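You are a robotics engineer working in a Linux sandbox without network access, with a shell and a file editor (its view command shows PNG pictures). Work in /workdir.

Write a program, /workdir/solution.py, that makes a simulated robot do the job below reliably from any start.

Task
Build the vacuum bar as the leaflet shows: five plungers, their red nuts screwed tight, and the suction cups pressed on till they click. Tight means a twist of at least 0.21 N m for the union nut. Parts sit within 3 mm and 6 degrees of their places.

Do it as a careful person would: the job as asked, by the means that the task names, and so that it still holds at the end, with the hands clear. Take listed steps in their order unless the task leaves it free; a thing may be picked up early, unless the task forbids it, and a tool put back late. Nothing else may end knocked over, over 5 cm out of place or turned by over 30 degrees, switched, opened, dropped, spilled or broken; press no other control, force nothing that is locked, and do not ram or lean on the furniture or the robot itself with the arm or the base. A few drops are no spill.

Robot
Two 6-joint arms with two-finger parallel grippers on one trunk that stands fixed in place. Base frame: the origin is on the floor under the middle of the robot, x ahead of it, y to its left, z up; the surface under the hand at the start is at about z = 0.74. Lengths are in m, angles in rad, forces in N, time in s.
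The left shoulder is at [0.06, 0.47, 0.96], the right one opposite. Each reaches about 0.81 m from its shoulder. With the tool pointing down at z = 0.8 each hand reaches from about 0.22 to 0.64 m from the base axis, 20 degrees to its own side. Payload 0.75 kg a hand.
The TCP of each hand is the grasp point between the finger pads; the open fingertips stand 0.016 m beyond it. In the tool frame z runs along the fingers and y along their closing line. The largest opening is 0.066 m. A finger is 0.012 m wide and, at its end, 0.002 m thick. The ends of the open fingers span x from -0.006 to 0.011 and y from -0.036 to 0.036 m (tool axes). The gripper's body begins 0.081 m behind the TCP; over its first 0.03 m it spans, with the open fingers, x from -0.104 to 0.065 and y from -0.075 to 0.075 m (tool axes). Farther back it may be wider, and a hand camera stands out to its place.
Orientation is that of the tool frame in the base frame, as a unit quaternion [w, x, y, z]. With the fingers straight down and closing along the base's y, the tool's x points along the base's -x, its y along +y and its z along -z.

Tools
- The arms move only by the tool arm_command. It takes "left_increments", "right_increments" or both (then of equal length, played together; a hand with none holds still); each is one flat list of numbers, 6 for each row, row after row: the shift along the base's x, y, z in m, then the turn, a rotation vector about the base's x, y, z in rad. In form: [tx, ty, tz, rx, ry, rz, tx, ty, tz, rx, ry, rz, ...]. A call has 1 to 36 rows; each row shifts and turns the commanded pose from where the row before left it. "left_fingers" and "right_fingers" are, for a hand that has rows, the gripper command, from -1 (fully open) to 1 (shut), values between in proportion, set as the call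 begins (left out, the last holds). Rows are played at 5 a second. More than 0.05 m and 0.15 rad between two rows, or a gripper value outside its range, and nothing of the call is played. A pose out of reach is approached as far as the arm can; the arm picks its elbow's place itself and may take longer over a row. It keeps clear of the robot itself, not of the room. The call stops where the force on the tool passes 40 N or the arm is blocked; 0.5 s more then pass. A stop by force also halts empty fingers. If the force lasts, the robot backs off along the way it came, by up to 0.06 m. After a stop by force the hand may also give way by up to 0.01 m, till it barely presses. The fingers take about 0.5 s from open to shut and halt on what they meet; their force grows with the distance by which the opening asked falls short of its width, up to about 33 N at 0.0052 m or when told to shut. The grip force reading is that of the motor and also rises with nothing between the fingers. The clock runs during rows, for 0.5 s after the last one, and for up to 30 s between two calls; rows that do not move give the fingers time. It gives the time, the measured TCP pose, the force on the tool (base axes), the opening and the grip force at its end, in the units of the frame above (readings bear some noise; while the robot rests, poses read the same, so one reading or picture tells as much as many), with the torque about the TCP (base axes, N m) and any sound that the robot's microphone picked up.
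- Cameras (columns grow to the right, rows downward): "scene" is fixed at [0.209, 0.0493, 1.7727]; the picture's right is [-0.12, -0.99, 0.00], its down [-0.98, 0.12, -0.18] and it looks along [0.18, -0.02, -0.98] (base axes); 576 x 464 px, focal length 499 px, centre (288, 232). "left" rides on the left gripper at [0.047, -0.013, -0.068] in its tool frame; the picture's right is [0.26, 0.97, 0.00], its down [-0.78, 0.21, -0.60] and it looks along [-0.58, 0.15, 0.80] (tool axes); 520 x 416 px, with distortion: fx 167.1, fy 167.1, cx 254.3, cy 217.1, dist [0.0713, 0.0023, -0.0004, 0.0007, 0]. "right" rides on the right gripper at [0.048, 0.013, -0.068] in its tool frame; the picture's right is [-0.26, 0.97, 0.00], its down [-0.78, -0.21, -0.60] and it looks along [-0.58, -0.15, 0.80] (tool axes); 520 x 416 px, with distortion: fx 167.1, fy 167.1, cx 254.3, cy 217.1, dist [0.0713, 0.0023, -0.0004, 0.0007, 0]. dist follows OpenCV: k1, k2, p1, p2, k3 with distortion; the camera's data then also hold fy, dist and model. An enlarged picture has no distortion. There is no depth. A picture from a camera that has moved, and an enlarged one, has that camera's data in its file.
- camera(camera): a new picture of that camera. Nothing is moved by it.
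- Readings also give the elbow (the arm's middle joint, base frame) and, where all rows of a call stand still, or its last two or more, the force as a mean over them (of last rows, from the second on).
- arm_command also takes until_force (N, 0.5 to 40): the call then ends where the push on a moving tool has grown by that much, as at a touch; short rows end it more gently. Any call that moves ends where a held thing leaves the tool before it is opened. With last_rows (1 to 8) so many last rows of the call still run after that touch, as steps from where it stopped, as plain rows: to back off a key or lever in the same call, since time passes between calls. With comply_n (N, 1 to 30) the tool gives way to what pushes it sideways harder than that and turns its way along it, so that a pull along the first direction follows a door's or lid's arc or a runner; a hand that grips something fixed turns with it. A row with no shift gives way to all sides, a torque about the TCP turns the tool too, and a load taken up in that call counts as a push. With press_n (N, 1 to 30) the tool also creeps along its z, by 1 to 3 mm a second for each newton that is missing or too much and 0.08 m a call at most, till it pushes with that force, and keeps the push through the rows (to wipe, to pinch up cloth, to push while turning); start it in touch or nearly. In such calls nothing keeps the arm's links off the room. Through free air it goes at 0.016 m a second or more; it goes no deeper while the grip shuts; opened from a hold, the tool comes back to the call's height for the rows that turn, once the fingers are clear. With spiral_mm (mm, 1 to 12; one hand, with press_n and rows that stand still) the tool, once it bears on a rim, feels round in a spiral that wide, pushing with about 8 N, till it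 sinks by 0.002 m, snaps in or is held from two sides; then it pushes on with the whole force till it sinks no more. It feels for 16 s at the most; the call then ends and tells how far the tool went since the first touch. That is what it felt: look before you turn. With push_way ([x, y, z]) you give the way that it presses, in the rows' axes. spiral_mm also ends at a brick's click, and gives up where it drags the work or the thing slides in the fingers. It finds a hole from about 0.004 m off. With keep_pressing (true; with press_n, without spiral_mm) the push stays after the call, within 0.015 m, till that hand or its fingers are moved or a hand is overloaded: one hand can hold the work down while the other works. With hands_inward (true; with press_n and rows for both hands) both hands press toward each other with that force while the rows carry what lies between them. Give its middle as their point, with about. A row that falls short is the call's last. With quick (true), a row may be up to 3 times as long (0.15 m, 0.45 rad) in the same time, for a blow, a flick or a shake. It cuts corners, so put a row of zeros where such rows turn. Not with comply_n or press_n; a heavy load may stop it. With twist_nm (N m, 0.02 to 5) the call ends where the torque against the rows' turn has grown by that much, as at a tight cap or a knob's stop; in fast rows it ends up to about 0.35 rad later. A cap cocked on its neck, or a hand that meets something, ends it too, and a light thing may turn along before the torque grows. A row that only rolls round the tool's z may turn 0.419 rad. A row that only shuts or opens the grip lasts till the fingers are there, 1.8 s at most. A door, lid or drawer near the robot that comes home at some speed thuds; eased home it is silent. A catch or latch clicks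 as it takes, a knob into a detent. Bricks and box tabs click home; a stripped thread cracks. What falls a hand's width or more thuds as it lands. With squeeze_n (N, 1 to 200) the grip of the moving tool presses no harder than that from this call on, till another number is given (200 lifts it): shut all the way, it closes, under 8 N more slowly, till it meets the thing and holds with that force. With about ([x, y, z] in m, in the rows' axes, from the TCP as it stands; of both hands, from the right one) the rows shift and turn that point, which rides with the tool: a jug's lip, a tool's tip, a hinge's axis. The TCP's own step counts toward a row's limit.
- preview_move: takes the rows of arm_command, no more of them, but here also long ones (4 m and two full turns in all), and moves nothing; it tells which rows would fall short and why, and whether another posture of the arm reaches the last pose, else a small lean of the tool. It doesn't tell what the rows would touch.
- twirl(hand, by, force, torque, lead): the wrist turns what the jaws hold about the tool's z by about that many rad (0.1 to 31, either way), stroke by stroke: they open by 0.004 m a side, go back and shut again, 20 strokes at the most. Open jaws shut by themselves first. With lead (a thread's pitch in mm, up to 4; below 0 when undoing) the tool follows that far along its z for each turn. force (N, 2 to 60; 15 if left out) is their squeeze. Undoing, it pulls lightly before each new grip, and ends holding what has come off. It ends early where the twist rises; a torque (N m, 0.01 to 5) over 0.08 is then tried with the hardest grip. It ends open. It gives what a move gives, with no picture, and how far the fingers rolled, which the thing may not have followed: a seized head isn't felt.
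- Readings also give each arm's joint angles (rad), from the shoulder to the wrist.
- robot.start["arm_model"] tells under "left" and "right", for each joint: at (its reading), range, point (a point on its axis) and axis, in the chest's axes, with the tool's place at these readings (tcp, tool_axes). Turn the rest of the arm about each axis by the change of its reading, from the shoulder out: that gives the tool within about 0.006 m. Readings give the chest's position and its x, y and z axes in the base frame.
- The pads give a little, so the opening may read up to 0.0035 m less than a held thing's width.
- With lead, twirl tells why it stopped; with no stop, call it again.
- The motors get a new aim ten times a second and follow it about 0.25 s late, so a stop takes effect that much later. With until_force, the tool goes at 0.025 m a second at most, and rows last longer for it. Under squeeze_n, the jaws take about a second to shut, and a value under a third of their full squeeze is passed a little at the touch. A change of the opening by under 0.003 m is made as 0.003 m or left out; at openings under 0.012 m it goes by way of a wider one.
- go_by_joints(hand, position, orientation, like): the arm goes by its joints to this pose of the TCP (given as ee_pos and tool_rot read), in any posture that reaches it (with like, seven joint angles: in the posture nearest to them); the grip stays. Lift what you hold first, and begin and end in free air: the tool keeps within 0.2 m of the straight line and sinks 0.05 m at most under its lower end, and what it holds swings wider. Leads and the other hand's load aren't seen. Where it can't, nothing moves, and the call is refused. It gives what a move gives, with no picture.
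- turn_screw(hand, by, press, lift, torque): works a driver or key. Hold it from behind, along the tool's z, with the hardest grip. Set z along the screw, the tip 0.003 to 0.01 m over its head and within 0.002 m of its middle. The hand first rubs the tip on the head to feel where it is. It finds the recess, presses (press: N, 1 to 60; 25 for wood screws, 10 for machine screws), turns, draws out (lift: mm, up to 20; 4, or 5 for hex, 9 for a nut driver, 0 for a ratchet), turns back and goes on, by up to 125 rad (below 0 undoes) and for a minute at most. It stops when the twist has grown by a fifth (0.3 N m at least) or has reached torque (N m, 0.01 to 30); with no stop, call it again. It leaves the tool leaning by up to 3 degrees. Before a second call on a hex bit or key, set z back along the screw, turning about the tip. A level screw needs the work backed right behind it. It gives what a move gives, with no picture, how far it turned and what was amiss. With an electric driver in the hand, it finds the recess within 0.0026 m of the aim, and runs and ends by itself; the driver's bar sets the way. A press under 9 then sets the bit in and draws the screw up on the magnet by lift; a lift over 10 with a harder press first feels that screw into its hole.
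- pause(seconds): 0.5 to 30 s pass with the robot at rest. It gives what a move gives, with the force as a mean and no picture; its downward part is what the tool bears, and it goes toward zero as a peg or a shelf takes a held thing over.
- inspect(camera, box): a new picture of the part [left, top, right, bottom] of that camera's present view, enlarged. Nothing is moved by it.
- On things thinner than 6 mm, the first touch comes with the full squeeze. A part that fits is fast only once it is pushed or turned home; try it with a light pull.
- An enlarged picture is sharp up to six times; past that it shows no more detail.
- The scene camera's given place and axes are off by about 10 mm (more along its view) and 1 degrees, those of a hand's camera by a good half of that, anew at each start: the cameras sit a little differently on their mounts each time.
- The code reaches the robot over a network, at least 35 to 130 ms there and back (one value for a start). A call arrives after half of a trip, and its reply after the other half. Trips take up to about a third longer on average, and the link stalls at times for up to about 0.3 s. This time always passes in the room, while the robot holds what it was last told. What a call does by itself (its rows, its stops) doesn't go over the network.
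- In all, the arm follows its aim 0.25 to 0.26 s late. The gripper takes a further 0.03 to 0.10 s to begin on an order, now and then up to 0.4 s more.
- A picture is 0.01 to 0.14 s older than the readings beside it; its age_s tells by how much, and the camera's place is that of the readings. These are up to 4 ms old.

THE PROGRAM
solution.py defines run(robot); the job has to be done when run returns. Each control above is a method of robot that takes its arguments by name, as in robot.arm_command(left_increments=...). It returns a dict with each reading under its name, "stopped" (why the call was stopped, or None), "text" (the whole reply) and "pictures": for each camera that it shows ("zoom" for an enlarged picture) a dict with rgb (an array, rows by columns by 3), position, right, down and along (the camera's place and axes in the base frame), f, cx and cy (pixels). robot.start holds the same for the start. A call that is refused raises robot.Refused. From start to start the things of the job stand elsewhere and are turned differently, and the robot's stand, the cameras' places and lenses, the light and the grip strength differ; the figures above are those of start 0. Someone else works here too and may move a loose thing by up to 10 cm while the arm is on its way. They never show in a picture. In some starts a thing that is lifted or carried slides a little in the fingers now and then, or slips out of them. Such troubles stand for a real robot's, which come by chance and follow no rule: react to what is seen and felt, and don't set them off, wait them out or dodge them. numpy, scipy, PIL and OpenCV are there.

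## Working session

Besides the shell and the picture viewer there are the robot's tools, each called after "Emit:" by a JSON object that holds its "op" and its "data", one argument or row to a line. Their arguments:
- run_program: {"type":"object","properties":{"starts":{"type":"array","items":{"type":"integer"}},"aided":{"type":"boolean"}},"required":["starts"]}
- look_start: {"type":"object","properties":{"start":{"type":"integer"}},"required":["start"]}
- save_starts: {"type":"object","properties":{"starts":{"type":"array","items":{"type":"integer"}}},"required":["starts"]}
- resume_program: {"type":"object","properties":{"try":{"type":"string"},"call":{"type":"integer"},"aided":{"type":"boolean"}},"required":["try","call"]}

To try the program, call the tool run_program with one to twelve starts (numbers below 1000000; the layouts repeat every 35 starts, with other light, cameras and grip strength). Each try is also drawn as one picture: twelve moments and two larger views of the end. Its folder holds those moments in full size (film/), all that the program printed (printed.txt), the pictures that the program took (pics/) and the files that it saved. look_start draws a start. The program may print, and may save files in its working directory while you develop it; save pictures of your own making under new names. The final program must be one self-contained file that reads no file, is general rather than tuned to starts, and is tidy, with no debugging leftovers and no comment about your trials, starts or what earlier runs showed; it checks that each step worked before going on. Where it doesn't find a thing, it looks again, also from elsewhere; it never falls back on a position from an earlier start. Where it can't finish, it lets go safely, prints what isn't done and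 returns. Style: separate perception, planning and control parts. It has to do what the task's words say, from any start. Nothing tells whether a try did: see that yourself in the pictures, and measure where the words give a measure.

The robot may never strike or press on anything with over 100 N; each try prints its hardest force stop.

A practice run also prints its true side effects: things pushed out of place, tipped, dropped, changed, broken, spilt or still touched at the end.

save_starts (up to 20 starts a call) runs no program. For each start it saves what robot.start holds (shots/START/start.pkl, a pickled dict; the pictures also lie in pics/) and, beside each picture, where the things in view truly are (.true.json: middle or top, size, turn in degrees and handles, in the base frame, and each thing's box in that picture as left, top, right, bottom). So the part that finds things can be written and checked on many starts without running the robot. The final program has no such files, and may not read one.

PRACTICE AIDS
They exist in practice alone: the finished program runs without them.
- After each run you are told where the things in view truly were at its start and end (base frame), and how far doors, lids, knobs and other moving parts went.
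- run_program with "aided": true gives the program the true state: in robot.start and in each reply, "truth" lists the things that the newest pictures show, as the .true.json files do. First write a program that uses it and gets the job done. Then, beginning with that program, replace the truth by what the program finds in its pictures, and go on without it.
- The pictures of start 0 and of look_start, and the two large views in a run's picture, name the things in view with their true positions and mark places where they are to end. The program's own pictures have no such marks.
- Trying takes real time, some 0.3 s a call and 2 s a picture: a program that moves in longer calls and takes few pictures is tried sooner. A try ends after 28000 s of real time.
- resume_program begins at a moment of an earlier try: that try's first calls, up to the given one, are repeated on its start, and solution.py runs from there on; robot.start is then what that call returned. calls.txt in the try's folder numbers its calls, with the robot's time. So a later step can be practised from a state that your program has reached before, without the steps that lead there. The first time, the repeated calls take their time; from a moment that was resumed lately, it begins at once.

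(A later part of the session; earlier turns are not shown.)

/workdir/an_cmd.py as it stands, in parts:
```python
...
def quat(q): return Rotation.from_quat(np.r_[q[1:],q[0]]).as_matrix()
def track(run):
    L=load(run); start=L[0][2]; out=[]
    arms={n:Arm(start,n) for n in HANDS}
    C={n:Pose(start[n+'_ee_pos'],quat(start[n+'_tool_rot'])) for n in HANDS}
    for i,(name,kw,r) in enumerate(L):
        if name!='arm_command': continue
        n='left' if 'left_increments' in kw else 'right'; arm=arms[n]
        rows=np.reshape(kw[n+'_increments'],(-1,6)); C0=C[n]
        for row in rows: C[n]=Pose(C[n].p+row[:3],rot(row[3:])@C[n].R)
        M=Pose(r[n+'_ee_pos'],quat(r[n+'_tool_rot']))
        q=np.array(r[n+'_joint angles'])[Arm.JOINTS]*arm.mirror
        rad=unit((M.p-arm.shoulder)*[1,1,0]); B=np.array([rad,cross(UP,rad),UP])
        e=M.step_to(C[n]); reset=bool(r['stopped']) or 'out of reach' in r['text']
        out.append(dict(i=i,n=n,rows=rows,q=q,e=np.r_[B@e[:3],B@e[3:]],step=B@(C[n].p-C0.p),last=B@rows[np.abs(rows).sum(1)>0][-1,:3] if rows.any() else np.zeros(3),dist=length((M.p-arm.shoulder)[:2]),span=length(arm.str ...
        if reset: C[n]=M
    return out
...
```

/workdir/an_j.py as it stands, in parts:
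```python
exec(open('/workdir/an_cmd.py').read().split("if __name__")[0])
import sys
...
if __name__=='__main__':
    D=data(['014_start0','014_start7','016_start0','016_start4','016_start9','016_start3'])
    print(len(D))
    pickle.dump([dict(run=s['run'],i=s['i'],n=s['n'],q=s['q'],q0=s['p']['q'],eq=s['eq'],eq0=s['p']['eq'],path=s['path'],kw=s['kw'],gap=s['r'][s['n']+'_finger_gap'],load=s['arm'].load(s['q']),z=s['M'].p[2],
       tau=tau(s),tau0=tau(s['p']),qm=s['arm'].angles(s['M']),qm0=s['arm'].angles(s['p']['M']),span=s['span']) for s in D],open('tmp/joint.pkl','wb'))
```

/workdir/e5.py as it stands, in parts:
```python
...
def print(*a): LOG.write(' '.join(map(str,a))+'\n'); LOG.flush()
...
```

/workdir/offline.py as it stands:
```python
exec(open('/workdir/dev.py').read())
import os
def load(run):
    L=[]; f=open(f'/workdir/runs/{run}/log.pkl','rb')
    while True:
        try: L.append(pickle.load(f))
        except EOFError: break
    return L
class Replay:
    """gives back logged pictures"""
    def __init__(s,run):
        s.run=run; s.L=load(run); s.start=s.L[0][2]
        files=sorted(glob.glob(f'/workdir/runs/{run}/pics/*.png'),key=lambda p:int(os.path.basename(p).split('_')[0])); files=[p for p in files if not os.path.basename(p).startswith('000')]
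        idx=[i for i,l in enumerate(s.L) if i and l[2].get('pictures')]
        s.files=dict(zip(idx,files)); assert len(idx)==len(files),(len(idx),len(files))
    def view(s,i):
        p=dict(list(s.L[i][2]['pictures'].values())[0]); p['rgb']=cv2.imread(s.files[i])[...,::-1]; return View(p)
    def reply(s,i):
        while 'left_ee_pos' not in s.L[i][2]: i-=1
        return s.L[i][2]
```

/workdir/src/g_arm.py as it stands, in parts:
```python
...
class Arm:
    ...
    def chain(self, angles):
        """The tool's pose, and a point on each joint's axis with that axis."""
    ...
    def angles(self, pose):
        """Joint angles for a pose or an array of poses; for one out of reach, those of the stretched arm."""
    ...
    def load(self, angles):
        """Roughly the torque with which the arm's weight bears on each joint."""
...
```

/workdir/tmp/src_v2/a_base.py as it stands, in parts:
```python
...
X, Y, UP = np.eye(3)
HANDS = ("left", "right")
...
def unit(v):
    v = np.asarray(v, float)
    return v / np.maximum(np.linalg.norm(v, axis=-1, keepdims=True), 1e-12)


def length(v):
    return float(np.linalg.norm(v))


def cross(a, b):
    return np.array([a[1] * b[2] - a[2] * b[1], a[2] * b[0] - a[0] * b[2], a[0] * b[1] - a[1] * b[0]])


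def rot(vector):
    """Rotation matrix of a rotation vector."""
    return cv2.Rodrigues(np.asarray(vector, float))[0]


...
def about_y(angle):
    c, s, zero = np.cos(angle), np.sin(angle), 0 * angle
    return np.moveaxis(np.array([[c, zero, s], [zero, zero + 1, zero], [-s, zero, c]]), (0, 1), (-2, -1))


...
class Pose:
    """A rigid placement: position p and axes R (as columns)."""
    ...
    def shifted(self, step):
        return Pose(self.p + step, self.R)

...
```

```bash
cd /workdir
python3 - <<'EOF'
s=open('an_cmd.py').read()
s=s.replace("C={n:Pose(start[n+'_ee_pos'],quat(start[n+'_tool_rot'])) for n in HANDS}","C={n:Pose(start[n+'_ee_pos'],about_y(np.pi)) for n in HANDS}").replace("rows=np.reshape(kw[n+'_increments'],(-1,6));","rows=np.round(np.reshape(kw[n+'_increments'],(-1,6)),4);")
s=s.replace("out.append(dict(i=i,","out.append(dict(i=i,B=B,rad0=unit((start[n+'_ee_pos']-arm.shoulder)*[1,1,0]),")
open('an_cmd.py','w').write(s)
EOF
cat > an_e3.py <<'EOF'
exec(open('/workdir/an_j.py').read().split("if __name__")[0].replace("if __name__","@@").split("@@")[0]) if 0 else None
exec(open('/workdir/an_cmd.py').read().split("if __name__")[0])
np.set_printoptions(formatter={'float':lambda v:'%5.1f'%v})
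S=[]
for run in ['014_start0','014_start7','016_start0','016_start4','016_start9','016_start3']:
    dead=set()
    for s in track(run):
        if s['reset']: dead.add(s['n'])
        if s['n'] in dead or s['i']>{'016_start9':410,'016_start3':520,'016_start0':220}.get(run,1e9): continue
        s['run']=run; S.append(s)
free=[s for s in S if (s['r'][s['n']+'_finger_gap']>0.033 or s['M'].p[2]>0.865) and not s['kw']]
for tag,L in (('down',[s for s in free if s['step'][2]<-0.008 and np.hypot(*s['step'][:2])<0.012 and s['last'][2]<0]),('up',[s for s in free if s['step'][2]>0.03 and np.hypot(*s['step'][:2])<0.012])):
    E=np.array([s['e'] for s in L])*1e3; print(tag,len(L),'mean',E.mean(0),'std',E.std(0))
    for run in sorted({s['run'] for s in L}):
        for n in HANDS:
            k=[i for i,s in enumerate(L) if s['run']==run and s['n']==n]
            if len(k)>4 and tag=='down': print('  ',run,n,len(k),E[k].mean(0),E[k].std(0))
    A=np.array([[1,(s['dist']-.5)*10,(s['B']@s['M'].R[:,2])[0],(s['B']@s['M'].R[:,2])[1],(s['B']@s['rad0'])[1],np.clip(s['step'][1]*1e3,-3,3)/3,(s['M'].p[2]-.82)*10] for s in L])
    co=np.linalg.lstsq(A,E,rcond=None)[0]
    for nm,c in zip('1 dist tilt_r tilt_t rad0_t swing z'.split(),co): print('  %7s'%nm,c)
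    R=E-A@co; print('  res',R.std(0))
    pairs=[(i,i+1) for i in range(len(L)-1) if L[i]['n']==L[i+1]['n'] and length(L[i]['M'].p[:2]-L[i+1]['M'].p[:2])<0.01]
    if len(pairs)>5:
        for nm,Z in (('raw',E-E.mean(0)),('res',R)):
            a=np.array([Z[i] for i,j in pairs]); b=np.array([Z[j] for i,j in pairs]); print('  autocorr',nm,len(pairs),(a*b).sum(0)/(a*a).sum(0))
EOF
./py an_e3.py
```

```text
down 265 mean [  2.6   0.2  -1.0  -1.2 -15.8  -1.0] std [  1.6   1.6   4.4   3.9   8.6   5.4]
   014_start0 left 7 [  2.2  -0.4  -4.0   3.0 -11.4   1.8] [  0.8   1.4   1.2   2.3   3.4   4.0]
   014_start0 right 6 [  3.1   0.3   2.3  -0.8 -22.4  -5.3] [  1.9   1.1   9.4   3.6  13.7   2.0]
   014_start7 left 8 [  1.7  -0.1  -0.7   1.3 -12.9   1.8] [  1.8   1.8   3.9   4.0   5.8   4.1]
   014_start7 right 15 [  1.8  -0.3   0.8  -3.0 -18.8  -6.7] [  1.3   1.7   6.0   6.1  10.3   4.4]
   016_start0 left 12 [  2.2   0.2  -1.9   1.1 -12.0   2.9] [  0.8   1.6   2.1   4.0   3.5   4.1]
   016_start3 left 6 [  1.5  -0.5  -1.1   1.0 -11.5   1.5] [  0.8   1.0   2.2   3.6   5.1   3.1]
   016_start3 right 37 [  2.8   0.1   2.4  -3.4 -18.0  -4.2] [  1.3   1.6   5.2   2.8   8.5   3.2]
   016_start4 left 59 [  2.8   0.1  -2.2  -1.0 -13.8   4.5] [  2.1   1.3   3.6   3.3   9.3   3.6]
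   016_start4 right 72 [  2.8   0.5  -1.1  -0.6 -15.5  -0.8] [  1.6   1.5   3.5   4.2   8.1   3.3]
   016_start9 left 6 [  2.0   0.3  -1.7   0.9 -10.7  -0.2] [  0.6   1.4   1.7   1.5   3.2   2.9]
   016_start9 right 33 [  2.6   0.2  -2.8  -2.5 -20.2  -7.3] [  1.3   2.3   3.2   2.3   6.7   3.4]
        1 [  2.5   0.1  -2.8  -0.0 -13.0   1.4]
     dist [  0.8   0.1   3.1   0.6  -4.9   0.7]
   tilt_r [ -1.4  -1.1  -2.9  -7.6   7.7  -5.5]
   tilt_t [ -0.2  -0.4  -1.3  -0.3  -5.8  -8.9]
   rad0_t [  0.3   0.5   1.3   0.1  -2.4  -7.7]
    swing [ -0.1   1.5  -0.3  -0.0   0.5   2.5]
        z [ -2.0  -0.2  -0.7   1.8   4.3  -0.9]
  res [  1.3   1.2   3.7   3.6   7.4   4.5]
  autocorr raw 183 [  0.6  -0.0   0.5   0.6   0.4   0.7]
  autocorr res 183 [  0.4   0.1   0.4   0.5   0.3   0.6]
up 136 mean [  4.1   0.1  16.4  -0.9 -45.0  -0.0] std [  1.3   1.2   6.8   4.3   9.2   4.8]
        1 [  7.9  -0.4  23.3   0.7 -55.7   2.3]
     dist [ -0.9   0.1   3.6  -0.3  -2.4  -0.3]
   tilt_r [  1.7  -0.8   5.5  -2.3  -7.1  -1.3]
   tilt_t [  0.4  -0.2  -3.4 -17.5   4.6   0.3]
   rad0_t [  0.1   0.5  -0.4  -4.5  -4.4  -4.8]
    swing [  0.2   0.8   1.1   0.5   0.3   4.7]
        z [ -4.1   0.7 -10.6  -0.7  14.5  -2.0]
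  res [  0.9   1.1   3.6   2.7   6.8   4.0]
  autocorr raw 17 [  0.3   0.2   0.8   0.6   0.6   0.7]
  autocorr res 17 [  0.2   0.2   0.1   0.6   0.1   0.3]
```

```bash
cd /workdir && cat > an_e4.py <<'EOF'
exec(open('/workdir/an_cmd.py').read().split("if __name__")[0])
np.set_printoptions(formatter={'float':lambda v:'%5.1f'%v})
S=[]
for run in ['014_start0','014_start7','016_start0','016_start4','016_start9','016_start3']:
    dead=set()
    for s in track(run):
        if s['reset']: dead.add(s['n'])
        if s['n'] in dead or s['i']>{'016_start9':410,'016_start3':520,'016_start0':220}.get(run,1e9): continue
        s['run']=run; S.append(s)
def states(band,anchor):
    st={}
    for s in S:
        k=s['run'],s['n']; arm=s['arm']; off=anchor[0]*s['rad0']+anchor[1]*UP
        C=s['C'].shifted(off); P=[C]
        for row in s['rows'][::-1]: P.append(Pose(P[-1].p-row[:3],rot(-row[3:])@P[-1].R))
        Q=np.unwrap(arm.angles(Pose(np.array([p.p for p in P[::-1]]),np.array([p.R for p in P[::-1]]))),axis=0)
        l=st.get(k,np.zeros(6))
        for d in np.diff(Q,axis=0): l=np.clip(l+d,-band,band)
        st[k]=l; s['state']=l/band
band=np.array([2.8,18,7,3,3,2])*1e-3; anchor=np.array([0,.004])
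W=np.array([1/1.2,1/1.2,1/2.5,1/4,1/6,1/4])
for it in range(3):
    states(band,anchor)
    free=[s for s in S if (s['r'][s['n']+'_finger_gap']>0.033 or s['M'].p[2]>0.865) and not s['kw'] and s['M'].p[2]<0.92]
    A=[]
    for s in free:
        t,pts,ax=s['arm'].chain(s['q']); B=s['B']; J=np.vstack([B@np.cross(ax,t.p-pts).T,B@ax.T]); ld=s['arm'].load(s['q'])
        A.append(np.c_[J*s['state'],(J*ld)[:,1:5],-np.r_[B@s['rad0'],0,0,0],-np.r_[0,0,1,0,0,0],(J*s['state']*np.abs(ld))[:,1:3]])
    A=np.array(A); E=np.array([s['e'] for s in free])*1e3
    for cols in (slice(0,12),slice(0,14)):
        w=np.ones(len(E))
        for _ in range(4):
            co=np.linalg.lstsq((A[:,:,cols]*W[:,None]*w[:,None,None]).reshape(len(E)*6,-1),(E*W*w[:,None]).ravel(),rcond=None)[0]; R=E-A[:,:,cols]@co
            w=1/np.sqrt(1+((R*W)**2).sum(1)/10)
        dn=np.array([s['step'][2]<-0.008 and np.hypot(*s['step'][:2])<0.012 and s['last'][2]<0 for s in free]); st=np.array([len(s['rows'])>6 and abs(s['step'][2])<.004 and length(s['step'])<.03 for s in free])
        print('band',co[:6],'sag',co[6:10],'anchor',co[10:12],co[12:],'\n  res all',1.48*np.median(np.abs(R),0),'down',R[dn].mean(0),R[dn].std(0),'strokes',st.sum(),R[st].std(0))
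        if cols.stop==12: band=np.maximum(co[:6],1)*1e-3; anchor=co[10:12]*1e-3
print('load',np.mean([s['arm'].load(s['q']) for s in free],0),np.std([s['arm'].load(s['q']) for s in free],0))
for run in sorted({s['run'] for s in free}):
    for n in HANDS:
        k=np.array([s['run']==run and s['n']==n for s in free])&dn
        if k.sum()>4: print(run,n,k.sum(),R[k].mean(0),R[k].std(0))
EOF
./py an_e4.py
```

```text
band [  2.0  16.1   4.7   1.5   2.6   1.5] sag [ -2.6  -1.7  -5.1  -3.3] anchor [  0.2   7.5] [] 
  res all [  1.0   1.0   2.2   4.0   5.0   5.7] down [  0.0   0.1  -0.7  -1.0   0.1  -1.2] [  1.2   0.9   3.0   3.6   6.8   4.9] strokes 40 [  0.8   0.9   1.6   2.5   4.4   4.0]
band [  1.9   2.9   6.6   1.5   2.5   1.4] sag [ -2.6  -1.9  -5.2  -2.9] anchor [  0.3   7.3] [  1.4  -0.4] 
  res all [  1.0   1.0   1.9   4.0   4.8   5.7] down [  0.1   0.1  -0.7  -1.0   0.2  -1.2] [  1.1   0.9   2.8   3.6   6.7   4.9] strokes 40 [  0.8   0.9   1.7   2.5   4.5   4.0]
band [  1.9  16.0   4.8   1.5   2.8   1.4] sag [ -2.7  -1.5  -5.2  -3.9] anchor [  0.1   7.6] [] 
  res all [  1.0   1.0   2.1   4.0   4.8   5.6] down [  0.0   0.1  -0.7  -0.9   0.1  -1.1] [  1.2   0.9   3.0   3.6   6.8   4.9] strokes 40 [  0.7   0.9   1.5   2.4   4.0   4.0]
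band [  1.9   3.3   6.0   1.5   2.7   1.4] sag [ -2.6  -1.7  -5.4  -3.5] anchor [  0.2   7.5] [  1.4  -0.2] 
  res all [  1.0   1.0   1.9   4.0   4.4   5.6] down [  0.1   0.1  -0.7  -1.0   0.3  -1.1] [  1.1   0.9   2.9   3.6   6.7   4.9] strokes 40 [  0.7   0.9   1.5   2.4   4.0   4.0]
band [  1.9  16.0   4.8   1.5   2.8   1.4] sag [ -2.7  -1.6  -5.2  -3.9] anchor [  0.1   7.6] [] 
  res all [  1.0   1.0   2.1   4.0   4.8   5.6] down [  0.0   0.1  -0.6  -0.9   0.1  -1.1] [  1.2   0.9   3.0   3.6   6.8   4.9] strokes 40 [  0.7   0.9   1.5   2.4   4.0   4.0]
band [  1.9   3.3   6.0   1.5   2.7   1.4] sag [ -2.6  -1.7  -5.4  -3.5] anchor [  0.2   7.5] [  1.4  -0.2] 
  res all [  1.0   1.0   1.9   4.0   4.4   5.6] down [  0.1   0.1  -0.6  -1.0   0.3  -1.1] [  1.1   0.9   2.9   3.6   6.7   4.9] strokes 40 [  0.7   0.9   1.5   2.4   4.0   4.0]
load [  0.0   9.0   3.9  -0.1   0.1   0.0] [  0.0   1.1   0.4   0.2   0.1   0.0]
014_start0 left 7 [  0.7  -0.4  -1.2   2.8   0.9   0.9] [  0.7   0.6   0.8   1.6   3.2   1.9]
014_start0 right 6 [  0.3   0.0   0.6  -0.6  -2.9  -5.9] [  1.1   0.7   0.2   2.7   3.5   1.5]
014_start7 left 8 [ -0.3  -0.1   1.0   1.1   1.1   1.6] [  1.0   1.1   0.8   2.9   2.7   3.2]
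014_start7 right 15 [ -0.9  -0.2  -1.0  -3.1   1.0  -6.8] [  0.8   1.0   2.4   5.5   4.9   4.4]
016_start0 left 12 [ -0.3  -0.1  -2.8   1.0   6.4   2.2] [  0.7   0.8   4.6   3.9   6.8   2.4]
016_start3 left 6 [ -0.0  -0.1   1.1   1.0   1.1   2.3] [  0.8   0.6   1.4   3.1   4.1   1.6]
016_start3 right 36 [ -0.3  -0.3  -0.7  -2.8   1.9  -4.2] [  0.8   0.9   3.1   2.3   5.8   3.0]
016_start4 left 59 [  0.4   0.0  -0.7  -0.8   0.8   4.6] [  1.4   0.7   2.7   3.1   8.2   3.0]
016_start4 right 72 [  0.3   0.3   0.4  -0.6  -0.5  -1.3] [  1.1   0.9   2.6   4.2   6.9   2.8]
016_start9 left 6 [  0.4   0.1   0.8   0.5   2.1  -0.8] [  0.6   0.7   0.9   1.3   2.6   1.4]
016_start9 right 32 [ -0.3   0.3  -3.2  -2.1  -3.3  -6.4] [  0.7   1.2   1.9   2.0   4.4   2.5]
```

```bash
cd /workdir && c(){ sed -n "$2" runs/016_start$1/out.txt | sed 's/ *lag \[[^]]*\]//; s/  */ /g' | cut -c1-150; }; c 4 '590,596p;612,627p'; echo; c 4 '1075,1137p'
```

```text
[372] l.pick(Part(nut),-0.08727)
[373] . l t516 n13 p [330.4 325.5 917.7] az 85 F [1.3 -0.7 4.5] T 0.02 gap 45.2 
[374] l.scan() -> None nnccccnc bar [478.2 -9.7 89.2] off [0.8 -0.1 0.3 -2.3 1.2 -0.8] tz 739.5
[375] sight Part(nut) True 0.65/1.00 rel [-5.1 2.6 -178.1] chg [0.0 -0.1 0.0]
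[376] . l t519 n12 p [326.4 326.1 766.5] az 65 F [0.1 0.0 2.7] T -0.01 gap 45.2 
[377] sight Part(nut) False 0.01/1.00 rel [-1.2 1.8 -27.0] chg [0.0 0.0 0.0]
[377] l.pick(Part(nut),-0.08727) MISHAP a nut isn't where it was
[383] . l t528 n8 p [291.9 243.2 766.8] az 45 F [1.4 -1.0 3.0] T -0.03 gap 45.2 
[384] sight Part(nut) True 0.70/1.00 rel [-2.1 0.4 -27.4] chg [-0.3 -0.1 -0.1]
[385] . l t530 n4 p [290.0 244.9 747.8] az 45 F [1.9 -0.5 3.2] T 0.01 gap 45.2 
[386] . l t531 n3 p [289.6 244.1 747.8] az 45 F [-2.4 3.0 5.3] T -0.04 gap 28.5 {'squeeze_n': 200}
[387] . l t534 n10 p [288.3 244.8 904.0] az 45 F [-0.1 -1.3 -6.1] T -0.04 gap 28.5 
[388] l.sight_held() -> True pinch [0.2 0.1 0.3] axis [0.5 -0.7] 0.71/0.78
[388] l.fit(Fit(nut,4,12.5))
[389] . l t538 n20 p [478.4 132.5 882.6] az 45 F [-8.6 6.3 -0.6] T 0.00 gap 28.5 
[390] l.sight_held(.,(Fit(plunger,4,1.8))) -> True pinch [0.2 0.1 0.3] axis [0.7 -0.6] 0.72/0.78
[390] sight Fit(plunger,4,1.8) False 0.41/0.49 rel [1.7 -2.2 -93.3] chg [0.0 0.0 0.0]
[391] l.scan() -> None nnccccc bar [478.1 -9.7 89.2] off [0.8 -0.1 0.2 -2.4 1.2 -1.0] tz 739.5
[392] . l t540 n1 p [479.9 130.6 886.6] az 45 F [0.9 -1.9 -4.2] T 0.04 gap 28.5 
[393] l.sight_held(.,(Fit(plunger,4,1.8))) -> True pinch [0.2 0.1 0.3] axis [0.6 -0.7] 0.72/0.78
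[393] sight Fit(plunger,4,1.8) False 0.31/0.65 rel [0.0 -0.3 -97.3] chg [0.0 0.0 0.0]
[394] l.scan() -> None nnccccc bar [478.1 -9.7 89.2] off [0.8 -0.1 0.2 -2.4 1.2 -1.0] tz 739.5
[394] l.fit(Fit(nut,4,12.5)) MISHAP the bar isn't where it was

[676] . r t968 n2 p [473.3 -16.5 862.6] az 140 F [2.6 1.2 0.5] T 0.04 gap 26.5 
[677] r.sight_held(.,(Fit(plunger,2,1.8))) -> True pinch [-3.0 -0.3 -0.3] axis [14.6 -0.1] 0.71/0.80
[677] sight Fit(plunger,2,1.8) True 0.71/0.25 rel [2.2 3.1 -73.3] chg [0.3 -0.3 0.0]
[677] line_up -> True 
[677] r.lower_cup(Fit(cup,2,51.5),.,0.05975)
[678] . r t971 n7 p [473.8 -15.5 858.8] az 140 F [0.5 -0.3 5.7] T 0.05 gap 26.5 
[678] lower_cup -> False 
[678] r.line_up(Fit(plunger,2,1.8),.,0.05975)
[679] . r t972 n3 p [472.6 -15.5 871.0] az 140 F [6.3 6.0 -3.4] T 0.02 gap 26.1 
[680] r.sight_held(.,(Fit(plunger,2,1.8))) -> True pinch [-3.3 -0.4 -0.3] axis [13.2 0.0] 0.71/0.79
[680] sight Fit(plunger,2,1.8) True 0.65/0.42 rel [2.8 2.7 -81.6] chg [0.1 0.5 0.1]
[681] . r t973 n2 p [471.0 -15.3 863.6] az 140 F [-2.1 -3.4 1.2] T -0.03 gap 26.1 
[682] r.sight_held(.,(Fit(plunger,2,1.8))) -> True pinch [-3.3 -0.3 -0.4] axis [13.2 -0.0] 0.71/0.79
[682] sight Fit(plunger,2,1.8) True 0.74/0.27 rel [3.8 2.3 -74.6] chg [-0.6 -0.2 -0.4]
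[682] line_up -> True 
[682] r.lower_cup(Fit(cup,2,51.5),.,0.05975)
[683] . r t976 n8 p [473.4 -14.6 857.9] az 140 F [1.9 2.9 5.2] T 0.02 gap 26.1 
[683] r.press_cup(.)
[684] . r t976 n2 p [474.3 -15.4 857.9] az 140 F [-7.3 -8.3 4.0] T 0.00 gap 25.7 {'squeeze_n': 200}
[685] . r t977 n1 p [473.7 -14.3 857.1] az 140 F [-0.5 -0.1 11.6] T -0.03 gap 26.1 
[686] . r t978 n1 p [473.5 -14.5 855.9] az 140 F [1.4 0.1 10.9] T -0.02 gap 26.1 
[687] . r t979 n1 p [472.9 -15.1 854.2] az 140 F [10.7 11.2 14.0] T -0.01 gap 26.1 
[688] . r t980 n1 p [472.3 -15.8 850.8] az 140 F [11.9 12.6 14.2] T -0.02 gap 25.7 snap 
[688] press_cup -> True 
[688] lower_cup -> True 
[688] r.release()
[689] . r t981 n1 p [472.5 -15.6 850.8] az 140 F [-3.9 -3.0 6.4] T 0.05 gap 25.7 
[690] . r t982 n3 p [472.9 -15.2 849.3] az 140 F [2.8 3.9 2.6] T 0.02 gap 44.1 {'squeeze_n': 200}
[690] r.check_seat(Fit(cup,2,51.5))
[691] sight Fit(plunger,2,1.8) False 0.84/0.10 rel [2.1 2.2 -59.9] chg [0.0 0.0 0.0]
[691] r.seat_of(Fit(cup,2,51.5),0.0515,0.0595) -> (0.05195,0.07253) 0.69/1.00
[691] check_seat -> (0.05195,0.07253) 
[692] . r t984 n5 p [474.4 -13.4 891.8] az 140 F [1.2 0.8 -4.5] T 0.01 gap 44.1 
[692] CHECKPOINT t 984 [2, 2, 3, 2, 2]
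[692] .search(.) -> True 
[692] .search(.) -> True 
[692] .next_move(cup,((Fit(socket,0,0.0),Fit(plunger,0,1.8),Fit(nut,0,12.5)),(Fit(socket,1,0.0),Fit(plunger,1,1.8),Fit(nut,1,12.5)),(Fit(socket,3,0.0)
[692] l.park()
[692] r.pick(Part(cup),0.5236)
[693] . r t989 n9 p [602.6 -163.2 898.4] az 150 F [13.4 6.7 -1.2] T 0.01 gap 46.8 
[694] r.scan() -> None cccc bar [474.9 -13.0 88.0] off [-0.4 -0.6 0.8 1.0 1.1 1.1] tz 739.6
[695] sight Part(cup) True 0.58/1.00 rel [-6.4 3.0 -158.7] chg [0.0 -0.1 -0.1]
[696] . r t991 n7 p [596.8 -160.3 774.3] az 150 F [1.0 0.3 2.3] T 0.07 gap 46.8 
[697] sight Part(cup) True 0.74/1.00 rel [-1.2 0.3 -35.2] chg [-0.3 0.1 -0.5]
[698] . r t993 n4 p [593.8 -160.7 750.3] az 150 F [-6.3 -3.2 2.9] T 0.06 gap 46.8 
[699] . r t994 n1 p [596.3 -159.6 763.8] az 150 F [12.3 5.3 -4.3] T 0.08 gap 46.8 
[700] . r t994 n2 p [593.8 -160.2 752.6] az 150 F [-8.2 -4.0 3.3] T 0.07 gap 46.8 
[701] . r t998 n6 p [596.4 -160.5 753.1] az 150 F [-5.6 -1.7 1.8] T 0.03 gap 24.2 {'squeeze_n': 12}
[702] . r t1000 n10 p [600.9 -159.1 901.1] az 150 F [0.9 0.7 -4.1] T 0.04 gap 24.2 
[703] r.sight_held() -> True pinch [-0.9 0.7 0.9] axis [29.5 -0.4] 0.47/0.65
[703] r.fit(Fit(cup,3,51.5))
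[704] . r t1003 n11 p [477.3 60.5 897.5] az 140 F [0.9 1.1 3.2] T -0.03 gap 24.2 
[705] r.sight_held(.,(Fit(plunger,3,1.8))) -> False pinch [-0.9 0.7 0.9] axis [29.5 -0.4] 0.39/0.73
[705] sight Fit(plunger,3,1.8) True 0.59/0.45 rel [-1.3 -4.4 -108.4] chg [-1.4 -0.9 -0.3]
[705] r.line_up(Fit(plunger,3,1.8),.,0.05975)
[706] . r t1006 n4 p [478.3 53.3 872.7] az 140 F [-5.3 -7.1 0.5] T -0.00 gap 26.9 
[707] r.sight_held(.,(Fit(plunger,3,1.8))) -> True pinch [-1.1 -0.3 0.8] axis [29.5 -0.5] 0.70/0.79
[707] sight Fit(plunger,3,1.8) True 0.53/0.50 rel [-2.4 3.8 -82.8] chg [-0.1 0.9 0.6]
[708] . r t1007 n1 p [476.2 55.7 867.7] az 140 F [1.0 1.6 2.5] T 0.01 gap 26.9 
[709] r.sight_held(.,(Fit(plunger,3,1.8))) -> True pinch [-1.0 -0.3 0.7] axis [29.5 -0.6] 0.69/0.79
[709] sight Fit(plunger,3,1.8) False 0.43/0.51 rel [-0.2 1.0 -78.4] chg [0.0 0.0 0.0]
[709] r.line_up(Fit(plunger,3,1.8),.,0.05975) MISHAP lost sight of a plunger or of the part above it
[709] r.fit(Fit(cup,3,51.5)) MISHAP lost sight of a plunger or of the part above it
```

```bash
cd /workdir && cat build.sh && wc -l src/* && ls runs | tail -30
```

```text
#!/bin/sh
# build.sh -> final program;  build.sh exp.py -> program + harness + experiment
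cd /workdir
if [ -n "$1" ]; then cat src/[a-z]_*.py harness.py "$@" > solution.py; else cat src/[a-z]_*.py > solution.py; fi
python3 -m py_compile solution.py && wc -l solution.py
  142 src/a_base.py
   66 src/b_view.py
  108 src/c_shapes.py
   28 src/d_dims.py
  189 src/e_fit.py
  106 src/f_detect.py
   75 src/g_arm.py
  213 src/h_world.py
  193 src/i_eye.py
  305 src/k_plan.py
  157 src/m_control.py
  269 src/p_skills.py
  120 src/z_job.py
 1971 total
002_start0
003_start0
004_start0
004_start12
004_start4
005_start0
006_start4
007_start0
008_start0
008_start3
008_start4
008_start9
009_start0
009_start3
010_start0
011_start0
012_start0
013_start0
014_start0
014_start7
015_start0
016_start0
016_start3
016_start4
016_start9
```

```bash
cd /workdir && cat src/a_base.py src/b_view.py src/c_shapes.py src/d_dims.py
```

```text
"""Builds the vacuum bar: five plungers, five union nuts, five suction cups.

Parts of this file: geometry, perception, estimation, planning, control, job.
Lengths are in metres and angles in radians unless a name says otherwise.
"""
import itertools

import cv2
import numpy as np
from scipy.optimize import linear_sum_assignment
from scipy.spatial.transform import Rotation

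MM = 0.001
DEG = np.pi / 180
X, Y, UP = np.eye(3)
HANDS = ("left", "right")
TABLE_Z = 0.74
MAX_GAP = 66 * MM


class Mishap(Exception):
    """A step didn't go as planned; the job can look again and go on."""


class Unfinished(Exception):
    """The job can't be finished."""


# ======================================================================
# Geometry
# ======================================================================

def unit(v):
    v = np.asarray(v, float)
    return v / np.maximum(np.linalg.norm(v, axis=-1, keepdims=True), 1e-12)


def length(v):
    return float(np.linalg.norm(v))


def cross(a, b):
    return np.array([a[1] * b[2] - a[2] * b[1], a[2] * b[0] - a[0] * b[2], a[0] * b[1] - a[1] * b[0]])


def rot(vector):
    """Rotation matrix of a rotation vector."""
    return cv2.Rodrigues(np.asarray(vector, float))[0]


def rotvec(matrix):
    return Rotation.from_matrix(matrix).as_rotvec()


def rot_between(a, b):
    """The smallest rotation that takes direction a to direction b."""
    axis = cross(a, b)
    return rot(unit(axis) * np.arctan2(length(axis), np.dot(a, b)))


def angle_between(a, b):
    return float(np.arctan2(length(cross(a, b)), np.dot(a, b)))


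def wrap(angle):
    return (angle + np.pi) % (2 * np.pi) - np.pi


def heading(azimuth):
    return np.array([np.cos(azimuth), np.sin(azimuth), 0.0])


def azimuth_of(v):
    return float(np.arctan2(v[1], v[0]))


def across(axis):
    """Two unit vectors at right angles to the axis and to each other."""
    first = unit(cross(axis, np.eye(3)[np.argmin(np.abs(axis))]))
    return first, cross(axis, first)


def axes_of(first, second):
    """Right-handed axes: one along first, one as near to second as can be."""
    third = unit(cross(first, second))
    return np.c_[first, cross(third, first), third]


def about_y(angle):
    c, s, zero = np.cos(angle), np.sin(angle), 0 * angle
    return np.moveaxis(np.array([[c, zero, s], [zero, zero + 1, zero], [-s, zero, c]]), (0, 1), (-2, -1))


def about_z(angle):
    c, s, zero = np.cos(angle), np.sin(angle), 0 * angle
    return np.moveaxis(np.array([[c, -s, zero], [s, c, zero], [zero, zero, zero + 1]]), (0, 1), (-2, -1))


def disc(radius):
    """A round structuring element; the radius is in cells."""
    return cv2.getStructuringElement(cv2.MORPH_ELLIPSE, (2 * int(round(radius)) + 1,) * 2)


class Pose:
    """A rigid placement: position p and axes R (as columns)."""

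    def __init__(self, p, R):
        self.p, self.R = np.asarray(p, float), np.asarray(R, float)

    def __matmul__(self, other):
        return Pose(self.p + self.R @ other.p, self.R @ other.R)

    def inverse(self):
        return Pose(-self.R.T @ self.p, self.R.T)

    def out(self, points):
        """Points given in this frame, in the outer frame."""
        return np.asarray(points) @ self.R.T + self.p

    def into(self, points):
        """Points given in the outer frame, in this frame."""
        return (np.asarray(points) - self.p) @ self.R

    def shifted(self, step):
        return Pose(self.p + step, self.R)

    def turned(self, vector, about):
        turn = rot(vector)
        return Pose(about + turn @ (self.p - about), turn @ self.R)

    def nudged(self, change):
        """Shifted by change[:3] and turned by change[3:], both in its own axes."""
        return self @ Pose(change[:3], rot(change[3:]))

    def step_to(self, other):
        return np.r_[other.p - self.p, rotvec(other.R @ self.R.T)]

    def toward(self, other, share):
        step = self.step_to(other) * share
        return Pose(self.p + step[:3], rot(step[3:]) @ self.R)


# ======================================================================
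# Perception: pictures and edges
# ======================================================================

class View:
    """One picture with its camera. Pixel coordinates are array indices."""

    def __init__(self, picture):
        self.rgb = np.asarray(picture["rgb"], np.uint8)
        self.size = np.array(self.rgb.shape[1::-1])
        self.f = float(picture["f"])
        self.centre = np.array([picture["cx"], picture["cy"]], float) - 0.5
        self.dist = np.asarray(picture.get("dist", np.zeros(5)), float)
        axes = np.array([picture["right"], picture["down"], picture["along"]]).T
        self.read_pose = Pose(picture["position"], Rotation.from_matrix(axes).as_matrix())
        self.smooth = cv2.GaussianBlur(self.rgb.astype(np.float32), (0, 0), 0.9)
        self.tone = 2 * np.sqrt(100 * (self.smooth + 8))  # evens out edges in light and shade

    def project(self, points):
        """Pixels of points that are given in the camera's frame."""
        points = np.asarray(points, float)
        xy = points[..., :2] / np.maximum(points[..., 2:], 1e-4)
        if self.dist.any():
            k1, k2, p1, p2 = self.dist[:4]
            x, y = xy[..., :1], xy[..., 1:]
            r2 = np.minimum(x * x + y * y, 9.0)
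            skew = [2 * p1 * x * y + p2 * (r2 + 2 * x * x), p1 * (r2 + 2 * y * y) + 2 * p2 * x * y]
            xy = xy * (1 + k1 * r2 + k2 * r2 * r2) + np.concatenate(skew, -1)
        return xy * self.f + self.centre

    def ray(self, pixels):
        """Unit rays through pixels, in the camera's frame."""
        xy = (np.asarray(pixels, float) - self.centre) / self.f
        if self.dist.any():
            xy = cv2.undistortPoints(xy.reshape(-1, 1, 2), np.eye(3), self.dist).reshape(xy.shape)
        return unit(np.concatenate([xy, np.ones_like(xy[..., :1])], -1))

    def contains(self, pixels, margin=2):
        return np.all((pixels >= margin) & (pixels <= self.size - 1 - margin), axis=-1)

    @staticmethod
    def sample(image, pixels):
        grid = np.asarray(pixels, np.float32)
        grid = grid.reshape(len(grid), -1, 2)
        values = cv2.remap(image, grid, None, cv2.INTER_LINEAR, borderMode=cv2.BORDER_REPLICATE)
        return values.reshape(np.shape(pixels)[:-1] + image.shape[2:])

    def edges(self, pixels, normals, reach, rising=False):
        """Offset along each normal to the nearest clear edge, and that edge's strength."""
        steps = np.arange(-reach - 1.0, reach + 1.01, 0.5)
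        colours = self.sample(self.tone, pixels[:, None] + steps[:, None] * normals[:, None])
        change = colours[:, 2:] - colours[:, :-2]
        slope = np.maximum(change.sum(-1), 0) / 3 ** 0.5 if rising else np.linalg.norm(change, axis=-1)
        before, here, after = slope[:, :-2], slope[:, 1:-1], slope[:, 2:]
        peaks = (here >= before) & (here > after)
        merit = peaks * np.sqrt(here) * np.exp(-(steps[2:-2] / reach) ** 2)
        best = np.arange(len(pixels)), merit.argmax(1)
        bend = np.minimum(before[best] - 2 * here[best] + after[best], -1e-6)
        offset = steps[2:-2][best[1]] + 0.25 * np.clip((before[best] - after[best]) / bend, -1, 1)
        return offset, here[best] * peaks[best]


def robust_weights(residuals, scale):
    return 1 / (1 + (residuals / scale) ** 2) ** 2


# ======================================================================
# Perception: the round parts and their outlines
# ======================================================================

class Shape:
    """A body of revolution, given as (radius, height) corners in millimetres.

    Rims are the circles (radius, height) that show as edges; flanks are the
    stretches (radius, height, radius, height) that show against the background.
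    """
    CELL = 0.1 * MM

    def __init__(self, name, corners, rims, flanks, mark, spot=0, lying=None, waist=(0, 0), home=0, slack=0.35):
        self.name = name
        self.rims = np.array(rims, float) * MM
        self.flanks = np.array(flanks, float) * MM
        self.mark = mark * MM  # height of the point that a picture tells best
        self.spot = spot * MM  # height of the middle of its coloured part
        self.lying = lying  # on its side: the axis's angle from upright (degrees), the level of its foot
        self.grip_height, self.grip_width = np.multiply(waist, MM)  # where the fingers take it
        self.home = home * MM  # level of its foot above the bar, once it is fitted
        self.slack = slack * MM  # how far its true edges stray from the round ones
        corners = np.array(corners, float) * MM
        self.radius, self.height = corners.max(0)
        solid = np.zeros((int(self.height / self.CELL) + 21, int(self.radius / self.CELL) + 21), np.uint8)
        cv2.fillPoly(solid, [np.round(corners / self.CELL + [0, 10]).astype(np.int32)], 1)
        self.solid = cv2.erode(solid, np.ones((7, 7), np.uint8)).astype(bool)

    def on_side(self, azimuth):
        """The axis, and the level of the foot above the table, when it lies toward an azimuth."""
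        tilt, level = self.lying
        return np.sin(tilt * DEG) * heading(azimuth) + np.cos(tilt * DEG) * UP, level * MM

    def blocks(self, points, eye):
        """Which points the body hides from the eye (all in the body's frame)."""
        reach = np.arange(0.4, 60, 0.5)[:, None] * MM
        along = points[:, None] + reach * unit(eye - points)[:, None]
        row = np.clip(np.round(along[..., 2] / self.CELL + 10), 0, self.solid.shape[0] - 1).astype(int)
        column = np.minimum(np.hypot(along[..., 0], along[..., 1]) / self.CELL, self.solid.shape[1] - 1).astype(int)
        return self.solid[row, column].any(1)

    def outline(self, eye, spacing):
        """Points and tangents of the edges that the eye sees, in the body's frame."""
        points, tangents = [], []
        for radius, height in self.rims:
            turn = np.linspace(0, 2 * np.pi, int(2 * np.pi * radius / spacing) + 4, endpoint=False)
            points.append(np.c_[radius * np.cos(turn), radius * np.sin(turn), np.full(len(turn), height)])
            tangents.append(np.c_[-np.sin(turn), np.cos(turn), 0 * turn])
        for r0, z0, r1, z1 in self.flanks:
            grazing = (r0 + (r1 - r0) / (z1 - z0) * (eye[2] - z0)) / max(np.hypot(eye[0], eye[1]), 1e-6)
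            if abs(grazing) >= 1:
                continue
            count = int((z1 - z0) * np.hypot(eye[0], eye[1]) / length(eye) / spacing) + 1
            share = (np.arange(count)[:, None] + 0.5) / count
            for side in (-1, 1):
                outward = heading(np.arctan2(eye[1], eye[0]) + side * np.arccos(grazing))
                low, high = r0 * outward + z0 * UP, r1 * outward + z1 * UP
                points.append(low + share * (high - low))
                tangents.append(np.tile(unit(high - low), (count, 1)))
        points, tangents = np.vstack(points), np.vstack(tangents)
        seen = ~self.blocks(points, eye)
        return points[seen], tangents[seen]


class Body:
    """A shape at a place: the middle of its foot and the direction of its axis."""

    def __init__(self, shape, foot, axis=UP):
        self.shape, self.foot, self.axis = shape, np.asarray(foot, float), unit(axis)

    @classmethod
    def at_mark(cls, shape, mark, axis=UP):
        return cls(shape, mark - shape.mark * unit(axis), axis)

    def point(self, height):
        return self.foot + height * self.axis

    @property
    def mark(self):
        return self.point(self.shape.mark)

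    @property
    def upright(self):
        return self.axis[2] > 0.9

    @property
    def lying(self):
        return abs(self.axis[2]) < 0.7

    @property
    def frame(self):
        return Pose(self.foot, np.c_[np.transpose(across(self.axis)), self.axis])

    def seen_from(self, pose):
        return Body(self.shape, pose.into(self.foot), self.axis @ pose.R)

    def placed_by(self, pose):
        return Body(self.shape, pose.out(self.foot), pose.R @ self.axis)

    def hides(self, points):
        """Which points it hides from an eye at the origin."""
        frame = self.frame
        eye, local = frame.into(np.zeros(3)), frame.into(points)
        rays = unit(eye - local)
        skip = np.maximum(np.sum((self.shape.height / 2 * UP - local) * rays, 1) - 30 * MM, 0)
        return self.shape.blocks(local + skip[:, None] * rays, eye)


PLUNGER = Shape(
    "plunger",
    corners=[(0, 0), (5, 0), (6, 0.7), (6, 15.8), (9.1, 16.3), (9.1, 17.8), (8.4, 18.7), (5.5, 18.7), (5.5, 37.7),
             (6.1, 37.7), (6.1, 48.9), (5.3, 50), (3.9, 50), (3.9, 57.1), (3, 58), (0, 58)],
    rims=[(6, 0.7), (9.1, 16.3), (9.1, 17.8), (8.4, 18.7), (6.1, 37.7), (6.1, 48.9), (3.9, 50), (3.9, 57.1), (3, 58)],
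    flanks=[(6, 0.7, 6, 15.8), (6.1, 37.7, 6.1, 48.9), (3.9, 50, 3.9, 57.1)],
    mark=42, spot=54, lying=(95.6, 10.7), waist=(43, 12), home=1.75)
NUT = Shape(
    "nut",
    corners=[(10, 0), (14.7, 0), (14.7, 13.6), (6.3, 13.6), (6.3, 9.6), (10, 9.6)],
    rims=[(14.7, 0), (14.7, 13.6), (6.3, 13.6)],
    flanks=[(14.7, 0, 14.7, 13.6)], mark=12, spot=7, lying=(90, 14.7), waist=(7, 29.4), home=12.5, slack=0.7)
CUP = Shape(
    "cup",
    corners=[(0, 0), (9, 0), (9, 10.7), (13, 12.7), (9.5, 15.2), (13, 17.8), (9.2, 20), (15.1, 24.9), (14.5, 25),
             (3.7, 22.4), (0, 22.4)],
    rims=[(9, 0), (13, 12.7), (13, 17.8), (15.1, 24.9), (3.7, 22.4)],
    flanks=[(9, 0, 9, 10.7), (9.2, 20, 15.1, 24.9)], mark=20, spot=15, lying=(78, 9.5), waist=(14, 30), home=51.5)
SOCKET = Shape(
    "socket",
    corners=[(6.3, 0), (9.5, 0), (9.5, 9.3), (9.7, 9.3), (9.5, 18), (6.3, 18)],
    rims=[(9.5, 0), (9.7, 9.3), (9.5, 18), (6.3, 18)],
    flanks=[(9.5, 0, 9.5, 9.3), (9.7, 9.3, 9.7, 17)], mark=16)

BAR_TOP = 48 * MM  # above the table
SOCKET_PITCH = 70 * MM
```

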